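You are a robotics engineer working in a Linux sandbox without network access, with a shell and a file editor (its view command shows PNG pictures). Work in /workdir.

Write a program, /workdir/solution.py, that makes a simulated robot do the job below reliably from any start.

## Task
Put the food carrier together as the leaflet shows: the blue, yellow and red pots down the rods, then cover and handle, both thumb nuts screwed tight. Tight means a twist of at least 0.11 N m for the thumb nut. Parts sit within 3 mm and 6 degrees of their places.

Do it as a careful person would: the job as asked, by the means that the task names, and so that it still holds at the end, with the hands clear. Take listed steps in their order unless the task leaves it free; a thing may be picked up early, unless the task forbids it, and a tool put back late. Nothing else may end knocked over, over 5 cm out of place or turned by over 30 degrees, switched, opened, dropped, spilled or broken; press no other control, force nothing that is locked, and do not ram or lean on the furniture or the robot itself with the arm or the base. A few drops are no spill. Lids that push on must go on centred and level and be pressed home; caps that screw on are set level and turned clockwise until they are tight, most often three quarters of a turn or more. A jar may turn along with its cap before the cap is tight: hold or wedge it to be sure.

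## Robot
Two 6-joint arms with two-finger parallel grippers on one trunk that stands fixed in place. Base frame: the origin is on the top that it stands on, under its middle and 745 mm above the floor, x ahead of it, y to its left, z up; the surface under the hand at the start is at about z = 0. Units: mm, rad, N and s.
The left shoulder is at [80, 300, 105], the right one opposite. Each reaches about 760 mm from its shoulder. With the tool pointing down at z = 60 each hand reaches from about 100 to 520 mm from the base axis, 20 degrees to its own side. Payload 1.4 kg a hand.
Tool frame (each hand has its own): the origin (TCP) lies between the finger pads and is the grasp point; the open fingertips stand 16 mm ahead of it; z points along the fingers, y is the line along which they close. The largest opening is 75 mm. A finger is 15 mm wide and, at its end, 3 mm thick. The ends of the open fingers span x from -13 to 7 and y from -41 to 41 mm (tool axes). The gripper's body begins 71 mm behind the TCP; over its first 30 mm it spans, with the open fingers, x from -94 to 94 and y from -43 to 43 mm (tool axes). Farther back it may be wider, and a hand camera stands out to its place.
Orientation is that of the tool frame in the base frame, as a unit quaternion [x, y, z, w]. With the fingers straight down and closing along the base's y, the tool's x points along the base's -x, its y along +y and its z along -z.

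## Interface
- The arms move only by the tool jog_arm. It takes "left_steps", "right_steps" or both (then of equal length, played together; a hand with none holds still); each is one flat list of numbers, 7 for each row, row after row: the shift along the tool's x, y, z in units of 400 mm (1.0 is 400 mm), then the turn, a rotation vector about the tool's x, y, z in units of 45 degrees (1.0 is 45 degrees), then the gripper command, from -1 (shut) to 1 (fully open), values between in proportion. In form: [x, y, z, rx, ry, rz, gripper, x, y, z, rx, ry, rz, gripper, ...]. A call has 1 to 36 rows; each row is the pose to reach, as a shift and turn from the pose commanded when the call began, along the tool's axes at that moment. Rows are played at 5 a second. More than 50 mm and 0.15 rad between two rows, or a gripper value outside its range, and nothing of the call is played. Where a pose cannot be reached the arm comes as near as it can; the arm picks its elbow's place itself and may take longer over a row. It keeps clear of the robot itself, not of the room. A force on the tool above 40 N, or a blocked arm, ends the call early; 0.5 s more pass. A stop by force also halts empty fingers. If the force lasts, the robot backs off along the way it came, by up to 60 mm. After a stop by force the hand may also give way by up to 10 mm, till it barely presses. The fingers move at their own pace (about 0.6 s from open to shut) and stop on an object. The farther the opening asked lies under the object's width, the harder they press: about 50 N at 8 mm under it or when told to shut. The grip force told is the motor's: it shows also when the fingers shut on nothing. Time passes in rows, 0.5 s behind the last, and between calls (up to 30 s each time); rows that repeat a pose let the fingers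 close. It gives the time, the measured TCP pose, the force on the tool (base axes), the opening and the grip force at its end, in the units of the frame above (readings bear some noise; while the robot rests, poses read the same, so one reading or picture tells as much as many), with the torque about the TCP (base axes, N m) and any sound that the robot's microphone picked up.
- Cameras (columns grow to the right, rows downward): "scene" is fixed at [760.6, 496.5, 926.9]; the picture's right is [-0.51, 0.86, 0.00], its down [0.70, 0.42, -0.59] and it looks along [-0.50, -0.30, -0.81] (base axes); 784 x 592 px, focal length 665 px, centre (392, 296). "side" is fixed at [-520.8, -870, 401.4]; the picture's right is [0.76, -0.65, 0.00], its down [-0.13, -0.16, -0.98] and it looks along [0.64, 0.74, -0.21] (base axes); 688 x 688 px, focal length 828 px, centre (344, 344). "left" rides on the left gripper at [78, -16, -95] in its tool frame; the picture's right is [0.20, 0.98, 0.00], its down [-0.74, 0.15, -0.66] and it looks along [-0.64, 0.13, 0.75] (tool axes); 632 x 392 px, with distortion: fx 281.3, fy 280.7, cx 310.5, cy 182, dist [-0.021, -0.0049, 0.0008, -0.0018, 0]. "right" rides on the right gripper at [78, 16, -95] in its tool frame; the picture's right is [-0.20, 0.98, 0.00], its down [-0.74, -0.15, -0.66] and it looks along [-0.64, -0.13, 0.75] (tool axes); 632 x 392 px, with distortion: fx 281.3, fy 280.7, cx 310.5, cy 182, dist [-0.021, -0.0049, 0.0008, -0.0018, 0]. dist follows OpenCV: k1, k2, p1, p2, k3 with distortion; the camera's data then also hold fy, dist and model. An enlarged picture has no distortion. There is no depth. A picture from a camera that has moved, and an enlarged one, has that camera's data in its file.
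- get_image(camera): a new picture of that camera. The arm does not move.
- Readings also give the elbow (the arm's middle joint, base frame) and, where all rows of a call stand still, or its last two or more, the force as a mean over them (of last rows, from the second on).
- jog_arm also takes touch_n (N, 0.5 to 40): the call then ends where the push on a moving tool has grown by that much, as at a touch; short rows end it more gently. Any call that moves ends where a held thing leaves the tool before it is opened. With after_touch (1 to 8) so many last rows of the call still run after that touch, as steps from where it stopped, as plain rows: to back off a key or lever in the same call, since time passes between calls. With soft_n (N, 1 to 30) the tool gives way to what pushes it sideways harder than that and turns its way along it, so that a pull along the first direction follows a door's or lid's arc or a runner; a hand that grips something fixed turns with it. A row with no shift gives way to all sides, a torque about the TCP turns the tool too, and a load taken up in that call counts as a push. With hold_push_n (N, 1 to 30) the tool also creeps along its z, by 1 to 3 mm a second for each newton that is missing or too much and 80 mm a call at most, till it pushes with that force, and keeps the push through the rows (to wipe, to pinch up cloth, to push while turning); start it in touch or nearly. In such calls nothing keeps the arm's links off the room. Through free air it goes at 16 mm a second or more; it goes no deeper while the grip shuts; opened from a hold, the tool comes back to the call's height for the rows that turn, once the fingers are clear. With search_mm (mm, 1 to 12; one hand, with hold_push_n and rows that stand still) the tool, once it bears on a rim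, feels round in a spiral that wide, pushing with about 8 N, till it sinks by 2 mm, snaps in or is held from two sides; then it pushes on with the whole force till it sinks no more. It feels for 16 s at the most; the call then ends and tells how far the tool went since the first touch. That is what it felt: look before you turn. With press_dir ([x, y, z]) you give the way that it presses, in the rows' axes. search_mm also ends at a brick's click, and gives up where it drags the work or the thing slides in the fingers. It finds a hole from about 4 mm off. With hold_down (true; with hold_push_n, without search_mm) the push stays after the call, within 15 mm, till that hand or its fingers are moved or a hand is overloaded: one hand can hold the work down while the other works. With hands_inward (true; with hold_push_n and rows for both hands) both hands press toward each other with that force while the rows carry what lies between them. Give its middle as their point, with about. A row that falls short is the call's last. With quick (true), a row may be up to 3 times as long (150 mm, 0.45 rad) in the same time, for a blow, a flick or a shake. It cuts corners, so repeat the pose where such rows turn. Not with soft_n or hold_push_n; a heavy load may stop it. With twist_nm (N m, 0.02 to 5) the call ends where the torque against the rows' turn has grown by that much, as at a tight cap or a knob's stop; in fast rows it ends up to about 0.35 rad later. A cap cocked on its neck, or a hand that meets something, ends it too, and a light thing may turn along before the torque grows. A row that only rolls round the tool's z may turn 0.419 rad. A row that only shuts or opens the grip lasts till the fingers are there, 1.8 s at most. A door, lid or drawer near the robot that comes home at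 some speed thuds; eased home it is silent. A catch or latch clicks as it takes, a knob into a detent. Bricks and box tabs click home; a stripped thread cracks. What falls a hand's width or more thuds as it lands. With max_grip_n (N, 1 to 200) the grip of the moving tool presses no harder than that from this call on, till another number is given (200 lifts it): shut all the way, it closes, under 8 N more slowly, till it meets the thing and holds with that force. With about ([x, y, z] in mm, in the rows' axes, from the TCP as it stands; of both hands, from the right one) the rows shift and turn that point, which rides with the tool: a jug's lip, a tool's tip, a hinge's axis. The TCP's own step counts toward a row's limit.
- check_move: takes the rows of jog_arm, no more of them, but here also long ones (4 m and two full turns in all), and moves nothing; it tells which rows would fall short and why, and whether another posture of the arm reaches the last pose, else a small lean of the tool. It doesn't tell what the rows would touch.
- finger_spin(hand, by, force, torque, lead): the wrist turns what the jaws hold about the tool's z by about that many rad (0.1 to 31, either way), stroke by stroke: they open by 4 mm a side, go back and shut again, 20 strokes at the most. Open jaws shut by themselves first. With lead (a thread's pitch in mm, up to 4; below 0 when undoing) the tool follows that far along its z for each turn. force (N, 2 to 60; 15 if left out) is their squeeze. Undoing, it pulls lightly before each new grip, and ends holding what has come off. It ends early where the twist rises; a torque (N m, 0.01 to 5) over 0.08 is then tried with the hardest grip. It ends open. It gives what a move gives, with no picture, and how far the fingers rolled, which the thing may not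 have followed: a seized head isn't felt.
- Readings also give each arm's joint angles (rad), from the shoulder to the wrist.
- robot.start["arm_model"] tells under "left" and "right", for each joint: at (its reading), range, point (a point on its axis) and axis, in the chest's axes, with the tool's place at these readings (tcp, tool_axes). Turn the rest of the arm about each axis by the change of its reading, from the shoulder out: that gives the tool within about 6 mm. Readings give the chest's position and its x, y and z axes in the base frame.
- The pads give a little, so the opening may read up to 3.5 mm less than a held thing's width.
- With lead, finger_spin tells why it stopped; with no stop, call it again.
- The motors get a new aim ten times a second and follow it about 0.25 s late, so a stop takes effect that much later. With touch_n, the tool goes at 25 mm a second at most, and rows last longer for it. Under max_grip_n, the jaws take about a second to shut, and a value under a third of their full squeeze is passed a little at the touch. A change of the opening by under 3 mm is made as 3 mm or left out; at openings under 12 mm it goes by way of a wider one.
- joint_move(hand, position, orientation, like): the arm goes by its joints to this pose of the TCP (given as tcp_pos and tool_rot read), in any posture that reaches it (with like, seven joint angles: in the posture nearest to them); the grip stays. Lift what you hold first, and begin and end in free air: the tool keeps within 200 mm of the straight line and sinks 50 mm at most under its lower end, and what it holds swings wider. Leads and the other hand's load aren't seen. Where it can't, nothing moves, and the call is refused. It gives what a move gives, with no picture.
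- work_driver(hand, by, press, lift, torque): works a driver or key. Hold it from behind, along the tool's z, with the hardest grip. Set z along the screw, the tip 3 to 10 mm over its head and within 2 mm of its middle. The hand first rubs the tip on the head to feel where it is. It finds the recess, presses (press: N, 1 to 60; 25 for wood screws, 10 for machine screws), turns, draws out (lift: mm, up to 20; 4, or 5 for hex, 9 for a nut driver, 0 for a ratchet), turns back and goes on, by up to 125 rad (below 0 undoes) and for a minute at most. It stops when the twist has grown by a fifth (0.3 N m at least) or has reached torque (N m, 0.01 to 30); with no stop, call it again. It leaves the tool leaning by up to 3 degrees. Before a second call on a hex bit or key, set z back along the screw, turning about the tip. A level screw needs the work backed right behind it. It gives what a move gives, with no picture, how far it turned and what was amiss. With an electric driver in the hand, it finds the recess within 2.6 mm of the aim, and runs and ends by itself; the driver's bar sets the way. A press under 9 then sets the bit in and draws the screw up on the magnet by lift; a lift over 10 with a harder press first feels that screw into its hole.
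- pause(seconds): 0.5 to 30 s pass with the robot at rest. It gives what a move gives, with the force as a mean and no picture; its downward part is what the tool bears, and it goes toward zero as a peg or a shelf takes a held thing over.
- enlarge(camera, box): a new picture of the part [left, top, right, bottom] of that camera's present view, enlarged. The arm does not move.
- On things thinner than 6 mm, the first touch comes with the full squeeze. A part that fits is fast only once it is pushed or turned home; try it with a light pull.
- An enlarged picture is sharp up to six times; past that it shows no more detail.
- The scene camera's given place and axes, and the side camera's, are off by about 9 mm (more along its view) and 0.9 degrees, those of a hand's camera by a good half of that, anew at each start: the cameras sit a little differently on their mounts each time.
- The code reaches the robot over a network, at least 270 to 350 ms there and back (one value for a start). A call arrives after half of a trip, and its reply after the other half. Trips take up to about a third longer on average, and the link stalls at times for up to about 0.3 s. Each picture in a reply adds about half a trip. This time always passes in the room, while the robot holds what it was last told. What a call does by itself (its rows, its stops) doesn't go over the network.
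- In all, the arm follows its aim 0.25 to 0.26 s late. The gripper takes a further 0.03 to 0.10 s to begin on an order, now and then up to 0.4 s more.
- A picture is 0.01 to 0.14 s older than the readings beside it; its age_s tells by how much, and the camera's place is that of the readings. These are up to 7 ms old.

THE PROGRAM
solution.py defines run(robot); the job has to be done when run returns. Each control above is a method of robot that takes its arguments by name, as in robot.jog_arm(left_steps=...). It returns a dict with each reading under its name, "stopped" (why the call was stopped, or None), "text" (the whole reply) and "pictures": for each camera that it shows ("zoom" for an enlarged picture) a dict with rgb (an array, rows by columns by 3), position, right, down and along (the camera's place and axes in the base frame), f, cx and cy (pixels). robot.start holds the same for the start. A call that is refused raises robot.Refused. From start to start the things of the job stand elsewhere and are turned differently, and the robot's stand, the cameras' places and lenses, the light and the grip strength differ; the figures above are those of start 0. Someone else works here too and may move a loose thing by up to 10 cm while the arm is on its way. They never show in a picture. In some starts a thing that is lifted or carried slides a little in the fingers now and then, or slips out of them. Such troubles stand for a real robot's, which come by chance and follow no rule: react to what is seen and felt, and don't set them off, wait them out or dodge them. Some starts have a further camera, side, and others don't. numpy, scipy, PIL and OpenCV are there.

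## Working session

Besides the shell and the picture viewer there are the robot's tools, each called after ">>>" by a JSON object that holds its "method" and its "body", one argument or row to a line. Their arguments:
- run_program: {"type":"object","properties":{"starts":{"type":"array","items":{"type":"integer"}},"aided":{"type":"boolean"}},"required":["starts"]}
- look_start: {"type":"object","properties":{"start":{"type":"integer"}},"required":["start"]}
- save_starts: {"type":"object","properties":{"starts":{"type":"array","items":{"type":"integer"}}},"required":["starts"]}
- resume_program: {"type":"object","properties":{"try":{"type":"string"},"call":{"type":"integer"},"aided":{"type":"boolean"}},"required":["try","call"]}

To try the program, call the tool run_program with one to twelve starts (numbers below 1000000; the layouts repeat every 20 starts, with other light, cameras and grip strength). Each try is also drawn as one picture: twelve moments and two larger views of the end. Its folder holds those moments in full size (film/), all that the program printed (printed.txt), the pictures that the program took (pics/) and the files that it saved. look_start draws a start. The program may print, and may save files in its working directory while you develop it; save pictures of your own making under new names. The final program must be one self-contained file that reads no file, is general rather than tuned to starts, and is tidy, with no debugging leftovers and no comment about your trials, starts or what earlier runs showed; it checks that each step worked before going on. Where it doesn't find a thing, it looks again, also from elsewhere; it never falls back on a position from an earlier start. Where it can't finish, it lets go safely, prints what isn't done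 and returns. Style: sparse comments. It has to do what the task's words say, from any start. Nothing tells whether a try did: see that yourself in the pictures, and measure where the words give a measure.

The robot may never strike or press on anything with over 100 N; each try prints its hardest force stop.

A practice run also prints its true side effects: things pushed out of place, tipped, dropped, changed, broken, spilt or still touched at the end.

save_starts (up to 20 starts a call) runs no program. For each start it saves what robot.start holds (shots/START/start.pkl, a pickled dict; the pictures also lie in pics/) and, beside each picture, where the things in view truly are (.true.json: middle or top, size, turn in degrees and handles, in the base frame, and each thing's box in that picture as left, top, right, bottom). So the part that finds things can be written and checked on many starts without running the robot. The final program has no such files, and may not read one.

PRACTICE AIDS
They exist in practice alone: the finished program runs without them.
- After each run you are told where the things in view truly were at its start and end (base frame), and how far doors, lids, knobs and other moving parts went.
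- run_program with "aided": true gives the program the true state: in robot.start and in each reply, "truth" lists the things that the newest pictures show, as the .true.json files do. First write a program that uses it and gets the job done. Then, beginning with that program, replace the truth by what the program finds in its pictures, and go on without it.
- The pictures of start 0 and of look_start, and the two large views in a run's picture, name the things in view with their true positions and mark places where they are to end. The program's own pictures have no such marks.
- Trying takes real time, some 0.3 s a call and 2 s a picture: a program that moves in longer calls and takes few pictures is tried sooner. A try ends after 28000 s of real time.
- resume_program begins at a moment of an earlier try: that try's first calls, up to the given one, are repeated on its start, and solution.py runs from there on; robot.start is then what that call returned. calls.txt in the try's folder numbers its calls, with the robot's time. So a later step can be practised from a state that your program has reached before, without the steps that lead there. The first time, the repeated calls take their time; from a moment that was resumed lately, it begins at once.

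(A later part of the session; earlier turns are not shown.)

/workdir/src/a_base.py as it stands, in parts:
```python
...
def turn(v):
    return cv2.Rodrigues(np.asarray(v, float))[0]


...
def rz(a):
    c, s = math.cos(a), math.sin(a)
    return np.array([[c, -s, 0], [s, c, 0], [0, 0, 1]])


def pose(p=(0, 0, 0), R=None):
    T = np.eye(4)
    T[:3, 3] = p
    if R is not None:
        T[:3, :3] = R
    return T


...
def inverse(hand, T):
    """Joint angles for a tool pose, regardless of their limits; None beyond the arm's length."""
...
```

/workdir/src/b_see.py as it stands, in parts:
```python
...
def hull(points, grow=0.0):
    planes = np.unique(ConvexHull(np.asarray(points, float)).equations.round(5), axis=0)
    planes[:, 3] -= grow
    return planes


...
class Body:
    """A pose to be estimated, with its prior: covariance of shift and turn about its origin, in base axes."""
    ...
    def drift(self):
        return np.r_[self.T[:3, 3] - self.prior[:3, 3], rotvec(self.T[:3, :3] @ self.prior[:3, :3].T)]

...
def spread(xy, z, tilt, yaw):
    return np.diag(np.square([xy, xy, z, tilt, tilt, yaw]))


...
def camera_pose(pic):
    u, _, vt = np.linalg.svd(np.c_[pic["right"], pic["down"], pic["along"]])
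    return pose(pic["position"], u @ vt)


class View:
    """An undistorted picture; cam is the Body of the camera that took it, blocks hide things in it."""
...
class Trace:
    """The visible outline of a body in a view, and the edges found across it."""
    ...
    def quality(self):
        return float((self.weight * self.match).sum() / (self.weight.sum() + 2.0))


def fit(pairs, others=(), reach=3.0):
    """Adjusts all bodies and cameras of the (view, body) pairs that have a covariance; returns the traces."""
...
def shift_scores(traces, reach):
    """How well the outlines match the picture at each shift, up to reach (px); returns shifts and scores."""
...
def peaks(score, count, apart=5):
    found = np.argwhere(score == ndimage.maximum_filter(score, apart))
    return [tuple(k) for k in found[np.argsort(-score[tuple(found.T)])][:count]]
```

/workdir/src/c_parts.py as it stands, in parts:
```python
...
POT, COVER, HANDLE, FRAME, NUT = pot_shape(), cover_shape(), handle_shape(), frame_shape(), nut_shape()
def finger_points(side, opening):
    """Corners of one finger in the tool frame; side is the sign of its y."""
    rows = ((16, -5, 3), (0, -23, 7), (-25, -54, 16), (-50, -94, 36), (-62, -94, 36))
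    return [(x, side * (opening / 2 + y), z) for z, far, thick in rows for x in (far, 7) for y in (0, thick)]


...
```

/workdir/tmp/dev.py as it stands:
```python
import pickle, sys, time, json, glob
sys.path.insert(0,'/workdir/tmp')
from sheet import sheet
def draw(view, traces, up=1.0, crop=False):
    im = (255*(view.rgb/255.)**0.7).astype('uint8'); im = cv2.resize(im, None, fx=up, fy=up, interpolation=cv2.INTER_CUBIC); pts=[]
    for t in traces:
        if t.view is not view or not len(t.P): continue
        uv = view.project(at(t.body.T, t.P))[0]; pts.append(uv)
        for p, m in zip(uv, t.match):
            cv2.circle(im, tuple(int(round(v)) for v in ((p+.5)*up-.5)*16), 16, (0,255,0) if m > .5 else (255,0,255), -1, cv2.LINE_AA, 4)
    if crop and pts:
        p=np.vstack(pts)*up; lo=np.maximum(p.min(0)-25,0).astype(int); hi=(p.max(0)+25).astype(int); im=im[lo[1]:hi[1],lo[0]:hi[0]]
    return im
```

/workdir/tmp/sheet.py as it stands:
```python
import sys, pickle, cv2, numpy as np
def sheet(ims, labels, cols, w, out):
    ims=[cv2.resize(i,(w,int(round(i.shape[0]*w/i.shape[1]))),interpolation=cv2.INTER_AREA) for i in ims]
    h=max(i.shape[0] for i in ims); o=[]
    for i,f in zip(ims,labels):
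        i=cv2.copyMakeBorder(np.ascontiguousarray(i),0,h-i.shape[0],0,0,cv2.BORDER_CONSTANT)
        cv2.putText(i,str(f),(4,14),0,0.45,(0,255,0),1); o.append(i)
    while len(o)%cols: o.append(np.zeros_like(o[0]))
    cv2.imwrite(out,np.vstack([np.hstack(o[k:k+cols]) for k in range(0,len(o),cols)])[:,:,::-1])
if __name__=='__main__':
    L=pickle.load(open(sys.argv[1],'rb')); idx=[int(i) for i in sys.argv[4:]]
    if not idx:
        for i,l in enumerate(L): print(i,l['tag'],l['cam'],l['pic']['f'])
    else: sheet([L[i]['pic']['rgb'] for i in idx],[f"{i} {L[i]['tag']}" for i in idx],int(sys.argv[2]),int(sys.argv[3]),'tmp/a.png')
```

```bash
cd /workdir
cat > tmp/armerr.py <<'E'
for f in ('src/a_base.py','src/b_see.py','src/c_parts.py','tmp/dev.py'): exec(open(f).read())
np.set_printoptions(precision=2,suppress=True,linewidth=200)
run=sys.argv[1]
LG=pickle.load(open(f'runs/{run}/log.pkl','rb')); th=LG[-1]['truth']
SH={'pot':POT,'cover':COVER,'handle':HANDLE,'frame':FRAME,'nut':NUT}
B={}
for n,t in th.items():
    for k in SH:
        if k in n and 'tray' not in n: B[n]=Body(pose(t['centre'][:2]+[t['foot_top_z'][0]],rz(math.radians(t['yaw']))),spread(.3,.2,.001,.005),SH[k])
def lock(v,bs,reach):
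    T=[Trace(v,b,bs) for b in bs]; T=[t for t in T if len(t.P)>25]; bs=[t.body for t in T]
    sh,sc=shift_scores(T,reach); best=None; c=v.cam; T0=c.T.copy(); covs=[b.cov for b in bs]
    for b in bs: b.cov=None
    for k in peaks(sc,2):
        d=sh[k]/v.f; c.T=T0@pose(R=turn([d[1],-d[0],0])); tt=fit([(v,b) for b in bs],reach=6); q=np.mean([t.quality() for t in tt])
        if best is None or q>best[0]: best=(q,c.T.copy())
    for b,cv in zip(bs,covs): b.cov=cv
    c.T=best[1]; return [(v,b) for b in bs],best[0]
prs=[]; V=[]; sc=None
for l in LG[:-1]:
    if l['cam']=='scene':
        sc=sc or Body(camera_pose(l['pic']),spread(10,10,.012,.012)); v=View(l['pic'],sc); p,q=lock(v,[B[l['tag'][2:]]],90); prs+=p; continue
    h=l['cam']; c=Body(camera_pose(l['pic']),spread(12,12,.05,.05)); v=View(l['pic'],c)
    v.blocks=[(l['meas'][h],hull(finger_points(s,75),4)) for s in (1,-1)]
    p,q=lock(v,list(B.values()),40); 
    if q>.55: prs+=p; V.append((l,v,q))
print(len(V),'views')
for it in range(3):
    for b in B.values():
        pp=[(v,x) for v,x in prs if x is b]; cv=[v.cam.cov for v,_ in pp]
        for v,_ in pp: v.cam.keep=v.cam.cov if v.cam.cov is not None else v.cam.keep; v.cam.cov=None
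        if pp: fit(pp,reach=1.2)
        for v,_ in pp: v.cam.cov=v.cam.keep
    for c in {v.cam for v,_ in prs}:
        pp=[(v,x) for v,x in prs if v.cam is c]; cv={x:x.cov for _,x in pp}
        for x in cv: x.cov=None
        fit(pp,reach=1.2)
        for x in cv: x.cov=cv[x]
print('scene',sc.drift()[:3],np.degrees(sc.drift()[3:]))
out=[dict(h=l['cam'],q=inverse(l['cam'],l['meas'][l['cam']]),T=v.cam.T,post=v.cam.post,dir=l['dir'],given=v.cam.prior,tool=l['meas'][l['cam']],qc=inverse(l['cam'],l['cmd'][l['cam']])) for l,v,q in V]
pickle.dump(out,open(f'tmp/cal_{run}.pkl','wb'))
for o,(l,v,q) in list(zip(out,V))[:int(sys.argv[2])]:
    d=v.cam.drift(); print(o['h'],round(q,2),o['q'],np.sign(o['dir']).astype(int),d[:3],np.degrees(d[3:]),np.sqrt(np.diag(o['post']))[:3])
E
time python3 tmp/armerr.py 007_start8 50
```

```text
46 views
scene [-3.44 -6.43  1.85] [ 0.08 -0.31  0.91]
left 0.72 [ 0.28 -0.19  1.85  1.32 -0.03 -0.  ] [-1  1  1 -1  1  1] [-3.76 -3.95 -3.03] [-1.75 -2.79  2.1 ] [0.21 0.26 0.35]
left 0.72 [ 0.27 -0.18  1.87  1.3  -0.01  0.01] [ 1 -1 -1  1 -1 -1] [-3.49 -4.15 -2.66] [-1.99 -2.69  1.74] [0.21 0.25 0.34]
left 0.69 [-0.11 -0.27  1.98  1.29 -0.34 -0.89] [-1 -1 -1  1 -1  1] [ 0.04 -3.66 -0.  ] [-2.16 -2.08  1.78] [0.38 0.33 0.44]
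left 0.69 [-0.11 -0.28  1.96  1.3  -0.36 -0.86] [ 1  1  1 -1  1 -1] [-0.4  -4.6   0.04] [-2.06 -2.13  1.47] [0.35 0.28 0.43]
left 0.7 [ 0.08 -0.32  2.01  1.29 -0.16 -0.37] [ 1 -1  1 -1  1  1] [-2.78 -4.67 -2.21] [-1.95 -2.6   1.69] [0.27 0.29 0.4 ]
left 0.75 [ 0.51 -0.23  1.92  1.31  0.19  1.58] [ 1  1 -1  1  1  1] [-6.9   2.42 -6.62] [-2.77 -2.14  1.73] [0.2  0.19 0.25]
left 0.74 [ 0.39 -0.26  2.09  1.12  0.11  0.27] [-1 -1  1 -1 -1 -1] [-4.02 -3.2  -3.95] [-2.15 -2.79  1.9 ] [0.16 0.23 0.29]
left 0.73 [ 0.35 -0.06  1.85  1.19  0.04  0.04] [-1  1 -1  1 -1 -1] [-3.7  -2.79 -2.3 ] [-2.01 -2.81  2.04] [0.16 0.19 0.24]
left 0.67 [ 0.73  0.28  1.54  1.26 -0.03 -0.36] [-1 -1  1 -1  1  1] [-0.63  0.21 -0.78] [-0.79 -3.14  2.3 ] [0.5  0.32 0.37]
left 0.69 [ 0.72  0.26  1.57  1.23 -0.   -0.35] [ 1  1 -1  1 -1 -1] [-0.78 -1.17 -0.99] [-0.81 -3.48  1.73] [0.41 0.27 0.33]
left 0.71 [ 0.68 -0.01  1.81  1.03 -0.08 -0.05] [ 1 -1 -1 -1  1  1] [-0.64 -2.63 -2.97] [-1.3  -3.35  1.52] [0.28 0.28 0.31]
left 0.7 [ 0.69 -0.03  1.8   1.   -0.06 -0.04] [-1  1  1  1 -1 -1] [-2.28 -1.02 -3.2 ] [-1.41 -3.72  1.21] [0.32 0.3  0.37]
left 0.76 [ 0.48 -0.14  1.85  1.14 -0.25 -0.14] [-1 -1  1  1 -1 -1] [-1.74 -1.34 -3.15] [-1.75 -3.42  1.31] [0.28 0.28 0.28]
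left 0.69 [ 0.63  0.13  1.6   1.25 -0.18 -1.09] [ 1  1 -1  1  1 -1] [5.29 2.25 3.27] [-0.93 -2.08  1.91] [0.54 0.36 0.4 ]
left 0.76 [ 0.66 -0.03  1.74  1.17 -0.07 -0.09] [ 1 -1  1 -1  1  1] [-1.12 -1.98 -2.5 ] [-1.32 -3.35  1.51] [0.28 0.29 0.28]
left 0.72 [ 0.77  0.39  1.3   1.4  -0.03 -0.44] [ 1  1 -1  1  1 -1] [ 0.91 -0.49 -0.38] [-0.43 -2.98  1.96] [0.43 0.41 0.28]
left 0.66 [-0.1  -0.29  1.69  1.42  0.48  1.08] [-1 -1 -1 -1 -1  1] [-3.73 -0.91 -6.09] [-3.25  0.23  1.33] [0.39 0.25 0.52]
left 0.69 [-0.11 -0.3   1.68  1.4   0.46  1.09] [ 1  1  1  1  1 -1] [-4.45 -1.31 -5.68] [-3.11 -0.01  0.91] [0.41 0.27 0.52]
left 0.72 [-0.64 -0.26  1.66  1.38  0.04 -0.05] [-1  1 -1 -1 -1  1] [-5.13 -3.51  0.06] [-2.58  0.63  1.49] [0.5  0.25 0.43]
left 0.72 [-0.65 -0.25  1.63  1.35  0.02 -0.04] [ 1 -1  1  1  1 -1] [-4.61 -3.58 -0.35] [-2.47  0.55  1.07] [0.46 0.24 0.41]
left 0.7 [-0.62 -0.35  1.72  1.24  0.02 -0.12] [ 1 -1  1 -1  1 -1] [-6.11 -4.1  -0.1 ] [-2.44  0.28  0.86] [0.44 0.25 0.39]
left 0.64 [-0.01 -0.38  1.8   1.31  0.58  1.58] [ 1 -1  1  1  1  1] [-3.58  0.88 -5.41] [-3.07  0.29  0.7 ] [0.38 0.45 0.52]
left 0.65 [-0.37 -0.28  1.74  1.27  0.27  0.92] [-1  1 -1 -1 -1 -1] [-5.89  0.48 -5.22] [-3.05  0.38  1.11] [0.36 0.23 0.46]
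left 0.69 [-0.44  0.01  1.45  1.36  0.24  0.41] [-1  1 -1  1 -1 -1] [-6.71 -0.43 -3.17] [-2.77  0.15  1.65] [0.39 0.16 0.34]
right 0.66 [ 0.54  0.01  1.87  1.17 -0.11 -0.96] [-1 -1 -1 -1 -1  1] [-1.4  -0.91 -1.  ] [-1.27 -0.84  2.55] [0.26 0.13 0.21]
right 0.74 [ 0.53  0.    1.84  1.15 -0.13 -0.95] [ 1  1  1  1  1 -1] [-1.42 -2.13 -1.62] [-1.09 -0.92  2.13] [0.2  0.09 0.15]
right 0.77 [ 0.91 -0.16  1.86  1.27  0.24  1.11] [ 1 -1  1 -1 -1  1] [-5.83  3.09 -7.12] [-1.92 -0.94  2.1 ] [0.18 0.26 0.26]
right 0.78 [ 0.92 -0.18  1.89  1.25  0.23  1.12] [-1  1 -1  1  1 -1] [-7.44  3.54 -6.85] [-1.82 -0.95  2.37] [0.18 0.26 0.25]
right 0.76 [ 0.59 -0.08  1.79  1.19  0.02  0.07] [-1  1 -1 -1 -1 -1] [-6.26  0.27 -4.03] [-1.69 -0.99  2.37] [0.18 0.18 0.23]
right 0.76 [ 0.65 -0.18  1.82  1.27  0.03  0.39] [ 1 -1  1  1  1  1] [-6.29  1.32 -5.14] [-1.6  -1.03  2.09] [0.19 0.2  0.24]
right 0.74 [ 0.77 -0.41  2.13  1.1   0.1   0.56] [ 1 -1  1 -1  1  1] [-5.91  1.03 -6.34] [-1.82 -1.21  2.05] [0.16 0.22 0.26]
right 0.78 [ 0.88 -0.2   1.92  1.23  0.18  1.03] [ 1  1 -1  1  1  1] [-6.01  3.13 -6.78] [-1.8  -0.98  2.07] [0.18 0.25 0.25]
right 0.79 [ 0.11 -0.05  1.91  1.29  0.01  0.7 ] [-1 -1 -1 -1  1 -1] [-7.81  5.5  -3.4 ] [-0.96 -0.2   2.61] [0.25 0.26 0.25]
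right 0.79 [ 0.1  -0.05  1.87  1.28  0.03  0.69] [ 1  1  1  1 -1  1] [-6.56  3.58 -3.58] [-1.09 -0.28  2.32] [0.28 0.27 0.25]
right 0.79 [ 0.16 -0.37  2.13  1.1   0.07 -0.08] [ 1  1 -1 -1 -1  1] [-6.59 -0.11 -3.2 ] [-1.58 -0.19  2.04] [0.18 0.28 0.29]
right 0.8 [ 0.17 -0.36  2.11  1.08  0.06 -0.07] [-1 -1  1  1  1 -1] [-6.37  0.91 -3.34] [-1.44 -0.23  2.32] [0.18 0.27 0.25]
right 0.77 [ 0.11 -0.13  1.88  1.29 -0.08 -1.15] [-1  1 -1  1 -1 -1] [-2.89 -1.41 -0.66] [-1.09 -0.51  2.56] [0.41 0.2  0.28]
right 0.76 [-0.18 -0.29  1.87  1.37 -0.24 -0.89] [-1 -1 -1  1 -1  1] [-5.57 -0.96 -3.06] [-1.15 -0.6   2.29] [0.29 0.23 0.38]
right 0.76 [ 0.2  -0.31  2.02  1.2   0.2   0.96] [ 1 -1  1 -1  1  1] [-6.02  4.67 -4.94] [-1.53  0.09  2.1 ] [0.28 0.29 0.3 ]
right 0.74 [-0.2  -0.38  2.13  1.2  -0.23 -1.13] [-1 -1  1 -1 -1 -1] [-4.53 -1.34 -2.8 ] [-1.18 -0.64  2.31] [0.35 0.37 0.52]
right 0.68 [1.04 0.19 1.18 1.35 0.19 0.07] [ 1  1  1 -1  1 -1] [-3.55  0.47 -6.36] [-2.05 -1.53  1.93] [0.51 0.2  0.49]
right 0.75 [ 0.87  0.16  1.26  1.42  0.   -0.27] [ 1 -1  1 -1 -1  1] [-4.87 -0.57 -5.34] [-1.73 -1.79  2.06] [0.31 0.22 0.37]
right 0.6 [ 0.88  0.13  1.29  1.41 -0.01 -0.26] [-1  1 -1  1  1 -1] [-5.71  0.34 -5.24] [-1.57 -1.68  2.33] [0.31 0.22 0.39]
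right 0.72 [ 0.99  0.29  1.03  1.4   0.13 -0.21] [ 1  1 -1 -1  1  1] [-2.91  0.92 -5.91] [-2.26 -1.66  2.13] [0.42 0.25 0.46]
right 0.74 [ 0.99  0.29  1.05  1.38  0.13 -0.26] [-1 -1  1 -1  1 -1] [-3.27  1.12 -6.17] [-2.2  -1.67  2.12] [0.41 0.23 0.44]
right 0.68 [ 0.85  0.26  1.14  1.42 -0.02 -0.59] [-1 -1  1  1 -1 -1] [-4.45  1.15 -5.38] [-1.68 -1.78  2.24] [0.34 0.21 0.51]
real	0m20.812s
user	0m23.305s
sys	0m1.308s
```

```bash
cd /workdir; ls; ls src tmp runs
```

```text
pics
runs
shots
solution.py
src
start0
tmp
runs:
002_start3
003_start1
004_start1
005_start21
005_start22
006_start1
007_start13
007_start36
007_start8

src:
a_base.py
b_see.py
c_parts.py

tmp:
a.png
armerr.py
b.png
cal_007_start8.pkl
dev.py
dry.py
fitkin.py
geo.py
geo_cover.png
geo_frame.png
geo_handle.png
geo_nut.png
geo_pot.png
m.py
mont.py
o_cover.txt
o_frame.txt
o_handle.txt
o_nut.txt
o_pot.txt
p1.py
p2.py
p3.py
p4.py
p5.py
par.json
probe_base.py
reach.py
rect.py
scenes0.png
scenes12.png
scenes16.png
scenes4.png
scenes8.png
shapes_par.py
sheet.py
```

```bash
cd /workdir; cat src/a_base.py src/b_see.py src/c_parts.py
```

```text
import math

import cv2
import numpy as np
from scipy import ndimage
from scipy.optimize import least_squares
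from scipy.spatial import ConvexHull
from scipy.spatial.transform import Rotation

UP = np.array([0.0, 0.0, 1.0])
SIDE = {"left": 1, "right": -1}
OTHER = {"left": "right", "right": "left"}
JOINT_LOW = np.array([-2.583, -1.535, 0.035, -1.535, -1.535, -2.059])
JOINT_HIGH = np.array([2.583, 2.059, 3.054, 1.535, 1.535, 2.059])


# ---------------------------------------------------------------- geometry

def turn(v):
    return cv2.Rodrigues(np.asarray(v, float))[0]


def rotvec(R):
    return Rotation.from_matrix(R).as_rotvec()


def rx(a):
    c, s = math.cos(a), math.sin(a)
    return np.array([[1, 0, 0], [0, c, -s], [0, s, c]])


def ry(a):
    c, s = math.cos(a), math.sin(a)
    return np.array([[c, 0, s], [0, 1, 0], [-s, 0, c]])


def rz(a):
    c, s = math.cos(a), math.sin(a)
    return np.array([[c, -s, 0], [s, c, 0], [0, 0, 1]])


def pose(p=(0, 0, 0), R=None):
    T = np.eye(4)
    T[:3, 3] = p
    if R is not None:
        T[:3, :3] = R
    return T


def inv(T):
    return pose(-T[:3, :3].T @ T[:3, 3], T[:3, :3].T)


def at(T, p):
    return np.asarray(p, float) @ T[:3, :3].T + T[:3, 3]


def shifted(T, d):
    return pose(T[:3, 3] + d, T[:3, :3])


def turned(T, v, about):
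    R = turn(v)
    return pose(about + R @ (T[:3, 3] - about), R @ T[:3, :3])


def blend(A, B, t):
    R = A[:3, :3] @ turn(t * rotvec(A[:3, :3].T @ B[:3, :3]))
    return pose(A[:3, 3] + t * (B[:3, 3] - A[:3, 3]), R)


def gap(A, B):
    return norm(A[:3, 3] - B[:3, 3]), norm(rotvec(A[:3, :3].T @ B[:3, :3]))


def norm(v):
    return float(np.linalg.norm(v))


def unit(v):
    return np.asarray(v, float) / norm(v)


def wrap(a, period=2 * math.pi):
    return (a + period / 2) % period - period / 2


def yaw_of(T):
    return math.atan2(T[1, 0], T[0, 0])


def tilt_of(T):
    return math.acos(min(1.0, T[2, 2]))


# -------------------------------------------------------------- kinematics
# Joints: base yaw, shoulder, elbow, wrist pitch, wrist yaw, roll; the same signs for both arms.

def links(hand, q):
    frames = [pose([60, 300 * SIDE[hand], 105], rz(q[0]))]
    for offset, R in (([20, 0, 0], ry(q[1])), ([0, 0, 264], ry(q[2])), ([-60, 0, 245], ry(q[3])),
                      ([0, 0, 74.1], rx(q[4])), ([0, 0, 0], rz(q[5])), ([44, 0, 166.25], None)):
        frames.append(frames[-1] @ pose(offset, R))
    return frames


def forward(hand, q):
    return links(hand, q)[-1]


def inverse(hand, T):
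    """Joint angles for a tool pose, regardless of their limits; None beyond the arm's length."""
    w = at(T, [-44, 0, -166.25]) - [60, 300 * SIDE[hand], 105]
    q0 = math.atan2(w[1], w[0])
    M = rz(-q0) @ T[:3, :3]
    q4 = -math.asin(max(-1.0, min(1.0, M[1, 2])))
    pitch = math.atan2(M[0, 2], M[2, 2]) % (2 * math.pi)
    q5 = math.atan2(M[1, 0], M[1, 1])
    r = math.hypot(w[0], w[1]) - 20 - 74.1 * math.sin(pitch)
    h = w[2] - 74.1 * math.cos(pitch)
    fore = math.hypot(60, 245)
    c = (r * r + h * h - 264 ** 2 - fore ** 2) / (2 * 264 * fore)
    if abs(c) > 1:
        return None
    bend = math.acos(c)
    q1 = math.atan2(r, h) - math.atan2(fore * math.sin(bend), 264 + fore * c)
    q2 = bend + math.atan2(60, 245)
    return np.array([q0, q1, q2, wrap(pitch - q1 - q2), q4, q5])


def slack(q):
    """How far a posture is from the nearest joint limit or from a stretched elbow."""
    if q is None:
        return -1.0
    return float(min((q - JOINT_LOW).min(), (JOINT_HIGH - q).min(), q[2] - 0.55))


# ------------------------------------------------------------------ vision
# Parts are found by fitting the outlines of their models to colour edges.

ANY, DARK, LIGHT, GREY = range(4)


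def hull(points, grow=0.0):
    planes = np.unique(ConvexHull(np.asarray(points, float)).equations.round(5), axis=0)
    planes[:, 3] -= grow
    return planes


def drum(x, r, z0, z1, sides=12):
    a = np.arange(sides) * 2 * math.pi / sides
    return [(x + r * math.cos(t), r * math.sin(t), z) for t in a for z in (z0, z1)]


def brick(xs, ys, zs):
    return [(x, y, z) for x in xs for y in ys for z in zs]


class Shape:
    """Outline samples (centre, tangent, inward, tube radius, weight, look of the inner side, far only) and solids."""

    def __init__(self):
        self.rows = np.zeros((0, 13))
        self.solids = []

    def add(self, centres, tangents, inward, radius, weight, look, far=False):
        n = len(centres)
        cols = [centres, np.broadcast_to(tangents, (n, 3)), np.broadcast_to(inward, (n, 3)),
                np.tile([radius, weight, look, far], (n, 1))]
        self.rows = np.vstack([self.rows, np.hstack(cols)])

    def ring(self, x, z, r, n, weight=1.0, look=ANY, tube=0.0, facing=0.0, span=math.pi, far=False):
        a = facing + span * ((np.arange(n) + 0.5) * 2 / n - 1)
        out = np.c_[np.cos(a), np.sin(a), 0 * a]
        for radius in ((tube, -tube) if tube and not far else (tube,)):
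            self.add([x, 0, z] + r * out, np.cross(UP, out), -out, radius, weight, look, far)

    def line(self, a, b, n, weight=1.0, look=ANY, tube=0.0, inward=(0, 0, 0)):
        a, b = np.array(a, float), np.array(b, float)
        centres = a + np.outer((np.arange(n) + 0.5) / n, b - a)
        for radius in ((tube, -tube) if tube else (0.0,)):
            self.add(centres, unit(b - a), inward, radius, weight, look)

    def solid(self, points, grow=-0.4):
        self.solids.append(hull(points, grow))

    def outline(self, eye):
        """Points, tangents and inward directions of the outline as seen from eye (own frame)."""
        c, t, inward, radius = self.rows[:, :3], self.rows[:, 3:6], self.rows[:, 6:9], self.rows[:, 9:10]
        v = eye - c
        v -= t * (v * t).sum(1, keepdims=True)
        d = np.linalg.norm(v, axis=1, keepdims=True) + 1e-9
        v /= d
        s = np.minimum(np.abs(radius) / d, 1.0)
        side = np.cross(t, v) * np.sign(radius)
        return c + np.abs(radius) * (side * np.sqrt(1 - s * s) + v * s), t, np.where(radius != 0, -side, inward)


class Body:
    """A pose to be estimated, with its prior: covariance of shift and turn about its origin, in base axes."""

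    def __init__(self, T, cov=None, shape=None):
        self.shape = shape
        self.expect(T, cov)

    def expect(self, T, cov=None):
        self.T, self.prior, self.cov = T.copy(), T.copy(), cov
        return self

    def drift(self):
        return np.r_[self.T[:3, 3] - self.prior[:3, 3], rotvec(self.T[:3, :3] @ self.prior[:3, :3].T)]

    def blocks(self):
        return [(self.T, planes) for planes in self.shape.solids]


def spread(xy, z, tilt, yaw):
    return np.diag(np.square([xy, xy, z, tilt, tilt, yaw]))


def nudge(T, d):
    return pose(T[:3, 3] + d[:3], turn(d[3:]) @ T[:3, :3])


def camera_pose(pic):
    u, _, vt = np.linalg.svd(np.c_[pic["right"], pic["down"], pic["along"]])
    return pose(pic["position"], u @ vt)


class View:
    """An undistorted picture; cam is the Body of the camera that took it, blocks hide things in it."""

    def __init__(self, pic, cam, blocks=()):
        self.cam, self.blocks = cam, list(blocks)
        self.f = np.array([pic["f"], pic.get("fy", pic["f"])], float)
        self.c = np.array([pic["cx"], pic["cy"]], float) - 0.5
        self.rgb = np.asarray(pic["rgb"])
        self.size = np.array(self.rgb.shape[1::-1])
        r, g, b = cv2.split(cv2.GaussianBlur(self.rgb.astype(np.float32), (0, 0), 0.8))
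        self.image = cv2.merge([(r + g + b) / 3, 1.1 * (r - b), 1.1 * (g - (r + b) / 2)])

    def project(self, X):
        x = at(inv(self.cam.T), X)
        z = np.maximum(x[..., 2:], 1.0)
        return x[..., :2] / z * self.f + self.c, z[..., 0]

    def sample(self, image, uv):
        uv = uv.astype(np.float32)
        return cv2.remap(image, uv[..., 0], uv[..., 1], cv2.INTER_LINEAR, borderMode=cv2.BORDER_REPLICATE)


def hidden(X, eye, blocks):
    out = np.zeros(len(X), bool)
    for T, planes in blocks:
        back = inv(T)
        start = at(back, X) @ planes[:, :3].T + planes[:, 3]
        end = planes[:, :3] @ at(back, eye) + planes[:, 3]
        t = start / np.where(start == end, 1e-9, start - end)
        enter = np.where(start > 0, np.where(end > 0, 2.0, t), 0.0).max(1)
        leave = np.where((start <= 0) & (end > 0), t, 1.0).min(1)
        out |= enter < leave
    return out


class Trace:
    """The visible outline of a body in a view, and the edges found across it."""

    def __init__(self, view, body, others=(), border=3):
        self.view, self.body = view, body
        eye = view.cam.T[:3, 3]
        rows, local = body.shape.rows, at(inv(body.T), eye)
        P, t, inward = body.shape.outline(local)
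        X, R = at(body.T, P), body.T[:3, :3]
        uv, depth = view.project(X)
        along = view.project(X + 0.1 * t @ R.T)[0] - uv
        length = np.linalg.norm(along, axis=1) + 1e-9
        along /= length[:, None]
        normal = np.c_[along[:, 1], -along[:, 0]]
        normal[((view.project(X + 0.1 * inward @ R.T)[0] - uv) * normal).sum(1) > 0] *= -1
        scale = view.f[0] / depth
        squash = np.minimum(length / (0.1 * scale), 1.0)
        keep = (depth > 20) & (uv > -0.5 + border).all(1) & (uv < view.size - 0.5 - border).all(1) & (squash > 0.2)
        keep &= (rows[:, 12] == 0) | (((local - P) * rows[:, 6:9]).sum(1) > 0)
        blocks = view.blocks + [b for other in {body, *others} for b in other.blocks()]
        keep[keep] = ~hidden(X[keep], eye, blocks)
        self.index = np.flatnonzero(keep)
        self.P, self.uv, self.along, self.normal = P[keep], uv[keep], along[keep], normal[keep]
        self.scale = scale[keep]
        self.weight = rows[keep, 10] * squash[keep]
        self.look = rows[keep, 11]
        self.match = np.zeros(len(self.P))

    def response(self, grad, level):
        """Edge strength from the colour change going outward, by the look that the inner side should have."""
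        look = self.look.reshape((-1,) + (1,) * (grad.ndim - 2))
        size = np.sqrt((grad * grad).sum(-1))
        light = grad[..., 0]
        warmer = grad[..., 1] - light * level[..., 1] / (level[..., 0] + 5)
        size = np.select([look == DARK, look == LIGHT, look == GREY],
                         [np.where(light > 0, size, 0.25 * size), np.where(light < 0, size, 0.25 * size),
                          np.where(warmer > 0, size, 0.5 * size)], size)
        return size / (level[..., 0] + 25)

    def find_edges(self, reach):
        """Keeps the strongest few edges within reach (mm) of every sample."""
        if not len(self.P):
            return
        n = int(np.clip(reach * np.median(self.scale), 3, 40)) + 2
        across = np.arange(-n, n + 1)
        uv = self.uv[:, None] + across[None, :, None] * self.normal[:, None]
        profile = sum(self.view.sample(self.view.image, uv + k * self.along[:, None]) for k in (-1.5, 0, 1.5)) / 3
        s = self.response((profile[:, 2:] - profile[:, :-2]) / 2, profile[:, 1:-1])
        a, b, c = s[:, :-2], s[:, 1:-1], s[:, 2:]
        peak = np.where((b > a) & (b >= c), b, 0.0)
        offset = across[2:-2] + np.clip(0.5 * (a - c) / np.minimum(a - 2 * b + c, -1e-9), -0.5, 0.5)
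        best = np.argsort(-peak, axis=1)[:, :4]
        self.offset = np.take_along_axis(offset, best, 1)
        strength = np.take_along_axis(peak, best, 1)
        self.strength = strength ** 2 / (strength ** 2 + 0.025 ** 2) * np.sqrt(strength / (strength[:, :1] + 1e-9))

    def terms(self, blur):
        """Residuals (px), weights and gradients by the world point, edges being assigned within blur (mm)."""
        view = self.view
        X = at(self.body.T, self.P)
        uv, depth = view.project(X)
        miss = ((uv - self.uv) * self.normal).sum(1)[:, None] - self.offset
        sigma = np.hypot(blur * self.scale, 0.7)
        p = self.strength * np.exp(-0.5 * (miss / sigma[:, None]) ** 2)
        total = p.sum(1) + 1e-9
        self.match = total / (total + 0.15)
        n = self.normal * view.f
        a = np.c_[n, -(self.normal * (uv - view.c)).sum(1)] / depth[:, None] @ view.cam.T[:3, :3].T
        noise = np.hypot(0.25 * self.scale, 0.8)
        return (p * miss).sum(1) / total, self.weight * self.match / noise ** 2, a, X

    def quality(self):
        return float((self.weight * self.match).sum() / (self.weight.sum() + 2.0))


def fit(pairs, others=(), reach=3.0):
    """Adjusts all bodies and cameras of the (view, body) pairs that have a covariance; returns the traces."""
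    bodies = list(dict.fromkeys(b for _, b in pairs))
    free = [b for b in dict.fromkeys(bodies + [v.cam for v, _ in pairs]) if b.cov is not None]
    slot = {b: slice(6 * k, 6 * k + 6) for k, b in enumerate(free)}
    stages = [r for r in (12.0, 6.0, 3.0, 1.5) if r < reach * 0.7]
    for r in [reach] + stages + [0.8]:
        traces = [Trace(v, b, bodies + list(others)) for v, b in pairs]
        for trace in traces:
            trace.find_edges(1.5 * r)
        for blur in r * np.array([0.6, 0.5, 0.42, 0.35, 0.3, 0.25, 0.25]):
            H, g = np.zeros((6 * len(free),) * 2), np.zeros(6 * len(free))
            for b in free:
                H[slot[b], slot[b]] = np.linalg.inv(b.cov)
                g[slot[b]] = H[slot[b], slot[b]] @ b.drift()
            for trace in traces:
                if not len(trace.P):
                    continue
                miss, w, a, X = trace.terms(blur)
                J = np.zeros((len(X), len(g)))
                for b, sign in ((trace.body, 1), (trace.view.cam, -1)):
                    if b in slot:
                        J[:, slot[b]] = sign * np.c_[a, np.cross(X - b.T[:3, 3], a)]
                w = w / (1 + blur * blur)
                H += J.T @ (J * w[:, None])
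                g += J.T @ (w * miss)
            if not free:
                continue
            step = -np.linalg.solve(H, g)
            for b in free:
                b.T = nudge(b.T, step[slot[b]])
    if free:
        cov = np.linalg.inv(H)
        for b in free:
            b.post = cov[slot[b], slot[b]]
    return traces


def shift_scores(traces, reach):
    """How well the outlines match the picture at each shift, up to reach (px); returns shifts and scores."""
    view = traces[0].view
    step = max(1.0, reach / 22, 0.5 * np.median(np.concatenate([t.scale for t in traces])))
    level = cv2.GaussianBlur(view.image, (0, 0), 0.6 * step)
    gy, gx = np.gradient(level, axis=(0, 1))
    n = int(reach / step) + 1
    shifts = step * np.stack(np.meshgrid(*[np.arange(-n, n + 1)] * 2), -1)
    score = np.zeros(shifts.shape[0] * shifts.shape[1])
    for t in traces:
        uv = t.uv[:, None] + shifts.reshape(1, -1, 2)
        x, y, base = (view.sample(im, uv) for im in (gx, gy, level))
        across = t.response(x * t.normal[:, :1, None] + y * t.normal[:, 1:, None], base)
        askew = np.linalg.norm(x * t.along[:, :1, None] + y * t.along[:, 1:, None], axis=-1) / (base[..., 0] + 25)
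        s = np.maximum(across - 1.5 * askew, 0) * (0.5 + 0.5 * step)
        score += t.weight @ (s / (s + 0.04))
    return shifts, score.reshape(shifts.shape[:2]) / sum(t.weight.sum() for t in traces)


def peaks(score, count, apart=5):
    found = np.argwhere(score == ndimage.maximum_filter(score, apart))
    return [tuple(k) for k in found[np.argsort(-score[tuple(found.T)])][:count]]


# ------------------------------------------------------------ part models
# Each in its own frame: z up from its underside, x along the line of the two rods.

PITCH = 72.0
ROD_TOP = 153.0
TRAY = 5.0


def add_lugs(s, z0, z1):
    for k, facing in ((1, 0.0), (-1, math.pi)):
        x = k * PITCH
        s.ring(x, z1, 8.5, 18, 1.0, GREY, facing=facing, span=2.3)
        s.ring(x, z1, 3.9, 12)
        s.ring(x, z0, 8.5, 14, 0.4, facing=facing, span=2.3)
        s.line((x, 0, z0), (x, 0, z1), 4, 0.5, tube=8.5)
        s.solid(drum(x, 8.5, z0, z1))


def pot_shape():
    s = Shape()
    s.ring(0, 42.0, 59.27, 90, 0.8, DARK, tube=0.98)
    s.line((0, 0, 6), (0, 0, 38), 10, 0.6, tube=59.95)
    s.ring(0, 4.6, 59.95, 70, 0.4)
    add_lugs(s, 27.3, 39.3)
    s.solid(drum(0, 60, 4.2, 40.6, 24))
    return s


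def cover_shape():
    s = Shape()
    s.ring(0, 9.0, 60.25, 100, 1.0, LIGHT)
    add_lugs(s, 6.1, 14.1)
    s.line((0, 0, 17), (0, 0, 26), 4, 1.0, DARK, tube=11.7)
    s.ring(0, 26.3, 9.1, 24, 1.0, DARK, tube=2.6, far=True)
    s.ring(0, 16.0, 11.7, 20, 0.3, DARK)
    s.ring(0, 9.0, 8.6, 16, 0.5, DARK)
    s.solid(drum(0, 60, 4, 9, 24))
    s.solid(drum(0, 11.5, 16, 26.3, 16) + drum(0, 9, 28, 29, 16))
    s.solid(drum(0, 8.6, 8, 18))
    for k in (1, -1):
        s.solid(brick((k * 56, k * 64), (-5, 5), (6, 13)), 0.5)
    return s


def handle_shape():
    s = Shape()
    for k, facing in ((1, 0.0), (-1, math.pi)):
        x, outer, inner = k * PITCH, k * 34.7, k * 32.2
        s.ring(x, 4, 11.8, 16, 1.0, GREY, facing=facing, span=math.pi / 2)
        s.ring(x, 0, 11.8, 16, 0.3, facing=facing, span=math.pi / 2)
        s.ring(x, 4, 3.85, 12)
        for j in (1, -1):
            s.line((outer, j * 11, 4), (x, j * 11, 4), 10, 1.0, GREY, inward=(0, -j, 0))
            for side in (outer, inner):
                s.line((side, j * 11, 4), (side, j * 11, 54), 12, 0.5)
        for side in (outer, inner):
            s.line((side, -11, 54), (side, 11, 54), 8, 0.7)
        s.solid(brick((inner, outer), (-11, 11), (0, 54)))
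        s.solid(brick((inner,), (-11, 11), (0, 4)) + drum(x, 11.3, 0, 4))
    s.line((-30, 0, 45.2), (30, 0, 45.2), 18, 1.0, tube=8.2)
    s.solid([(z, y, 45.2 + x) for x, y, z in drum(0, 8.2, -33, 33)])
    return s


def frame_shape():
    s = Shape()
    for facing in (math.pi / 2, -math.pi / 2):
        s.ring(0, 6, 57.95, 45, 1.0, GREY, facing=facing, span=1.4)
        s.ring(0, 0, 57.95, 45, 0.25, facing=facing, span=1.4)
    for k in (1, -1):
        x = k * PITCH
        for j in (1, -1):
            s.line((k * 58, j * 9, 5.5), (k * 81, j * 9, 5.5), 7, 1.0, GREY, inward=(0, -j, 0))
        s.line((k * 81, -9, 5.5), (k * 81, 9, 5.5), 6, 1.0, GREY, inward=(-k, 0, 0))
        s.line((x, 0, 8), (x, 0, 138), 34, 0.6, tube=2.92)
        s.line((x, 0, 138), (x, 0, 151), 7, 1.5, tube=2.84)
        s.ring(x, ROD_TOP, 2.0, 10, 1.2)
        s.solid(drum(x, 2.6, 4, 151, 8) + drum(x, 1.7, 152, 152.7, 8), -0.2)
    s.solid(drum(0, 58, 0, 6, 24))
    s.solid(brick((-81, 81), (-9, 9), (0, 5.5)))
    return s


def nut_shape():
    s = Shape()
    s.ring(0, 16, 3.2, 12, 1.5, DARK)
    s.ring(0, 16, 12.0, 30)
    s.ring(0, 5.1, 13.0, 30, 0.6)
    s.line((0, 0, 5.5), (0, 0, 14.5), 6, tube=13.05)
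    s.solid(drum(0, 12.7, 5.1, 15, 16) + drum(0, 12, 15.5, 16, 16))
    return s


POT, COVER, HANDLE, FRAME, NUT = pot_shape(), cover_shape(), handle_shape(), frame_shape(), nut_shape()


def finger_points(side, opening):
    """Corners of one finger in the tool frame; side is the sign of its y."""
    rows = ((16, -5, 3), (0, -23, 7), (-25, -54, 16), (-50, -94, 36), (-62, -94, 36))
    return [(x, side * (opening / 2 + y), z) for z, far, thick in rows for x in (far, 7) for y in (0, thick)]


PALM = brick((-85, 8), (-50, 50), (-82, -58))
WRIST = drum(-44, 34, -250, -80)


def mount(hand):
    s = SIDE[hand]
    return camera_pose({"position": [78, -16 * s, -95], "right": [0.2 * s, 0.98, 0],
                        "down": [-0.74, 0.15 * s, -0.66], "along": [-0.64, 0.13 * s, 0.75]})
```

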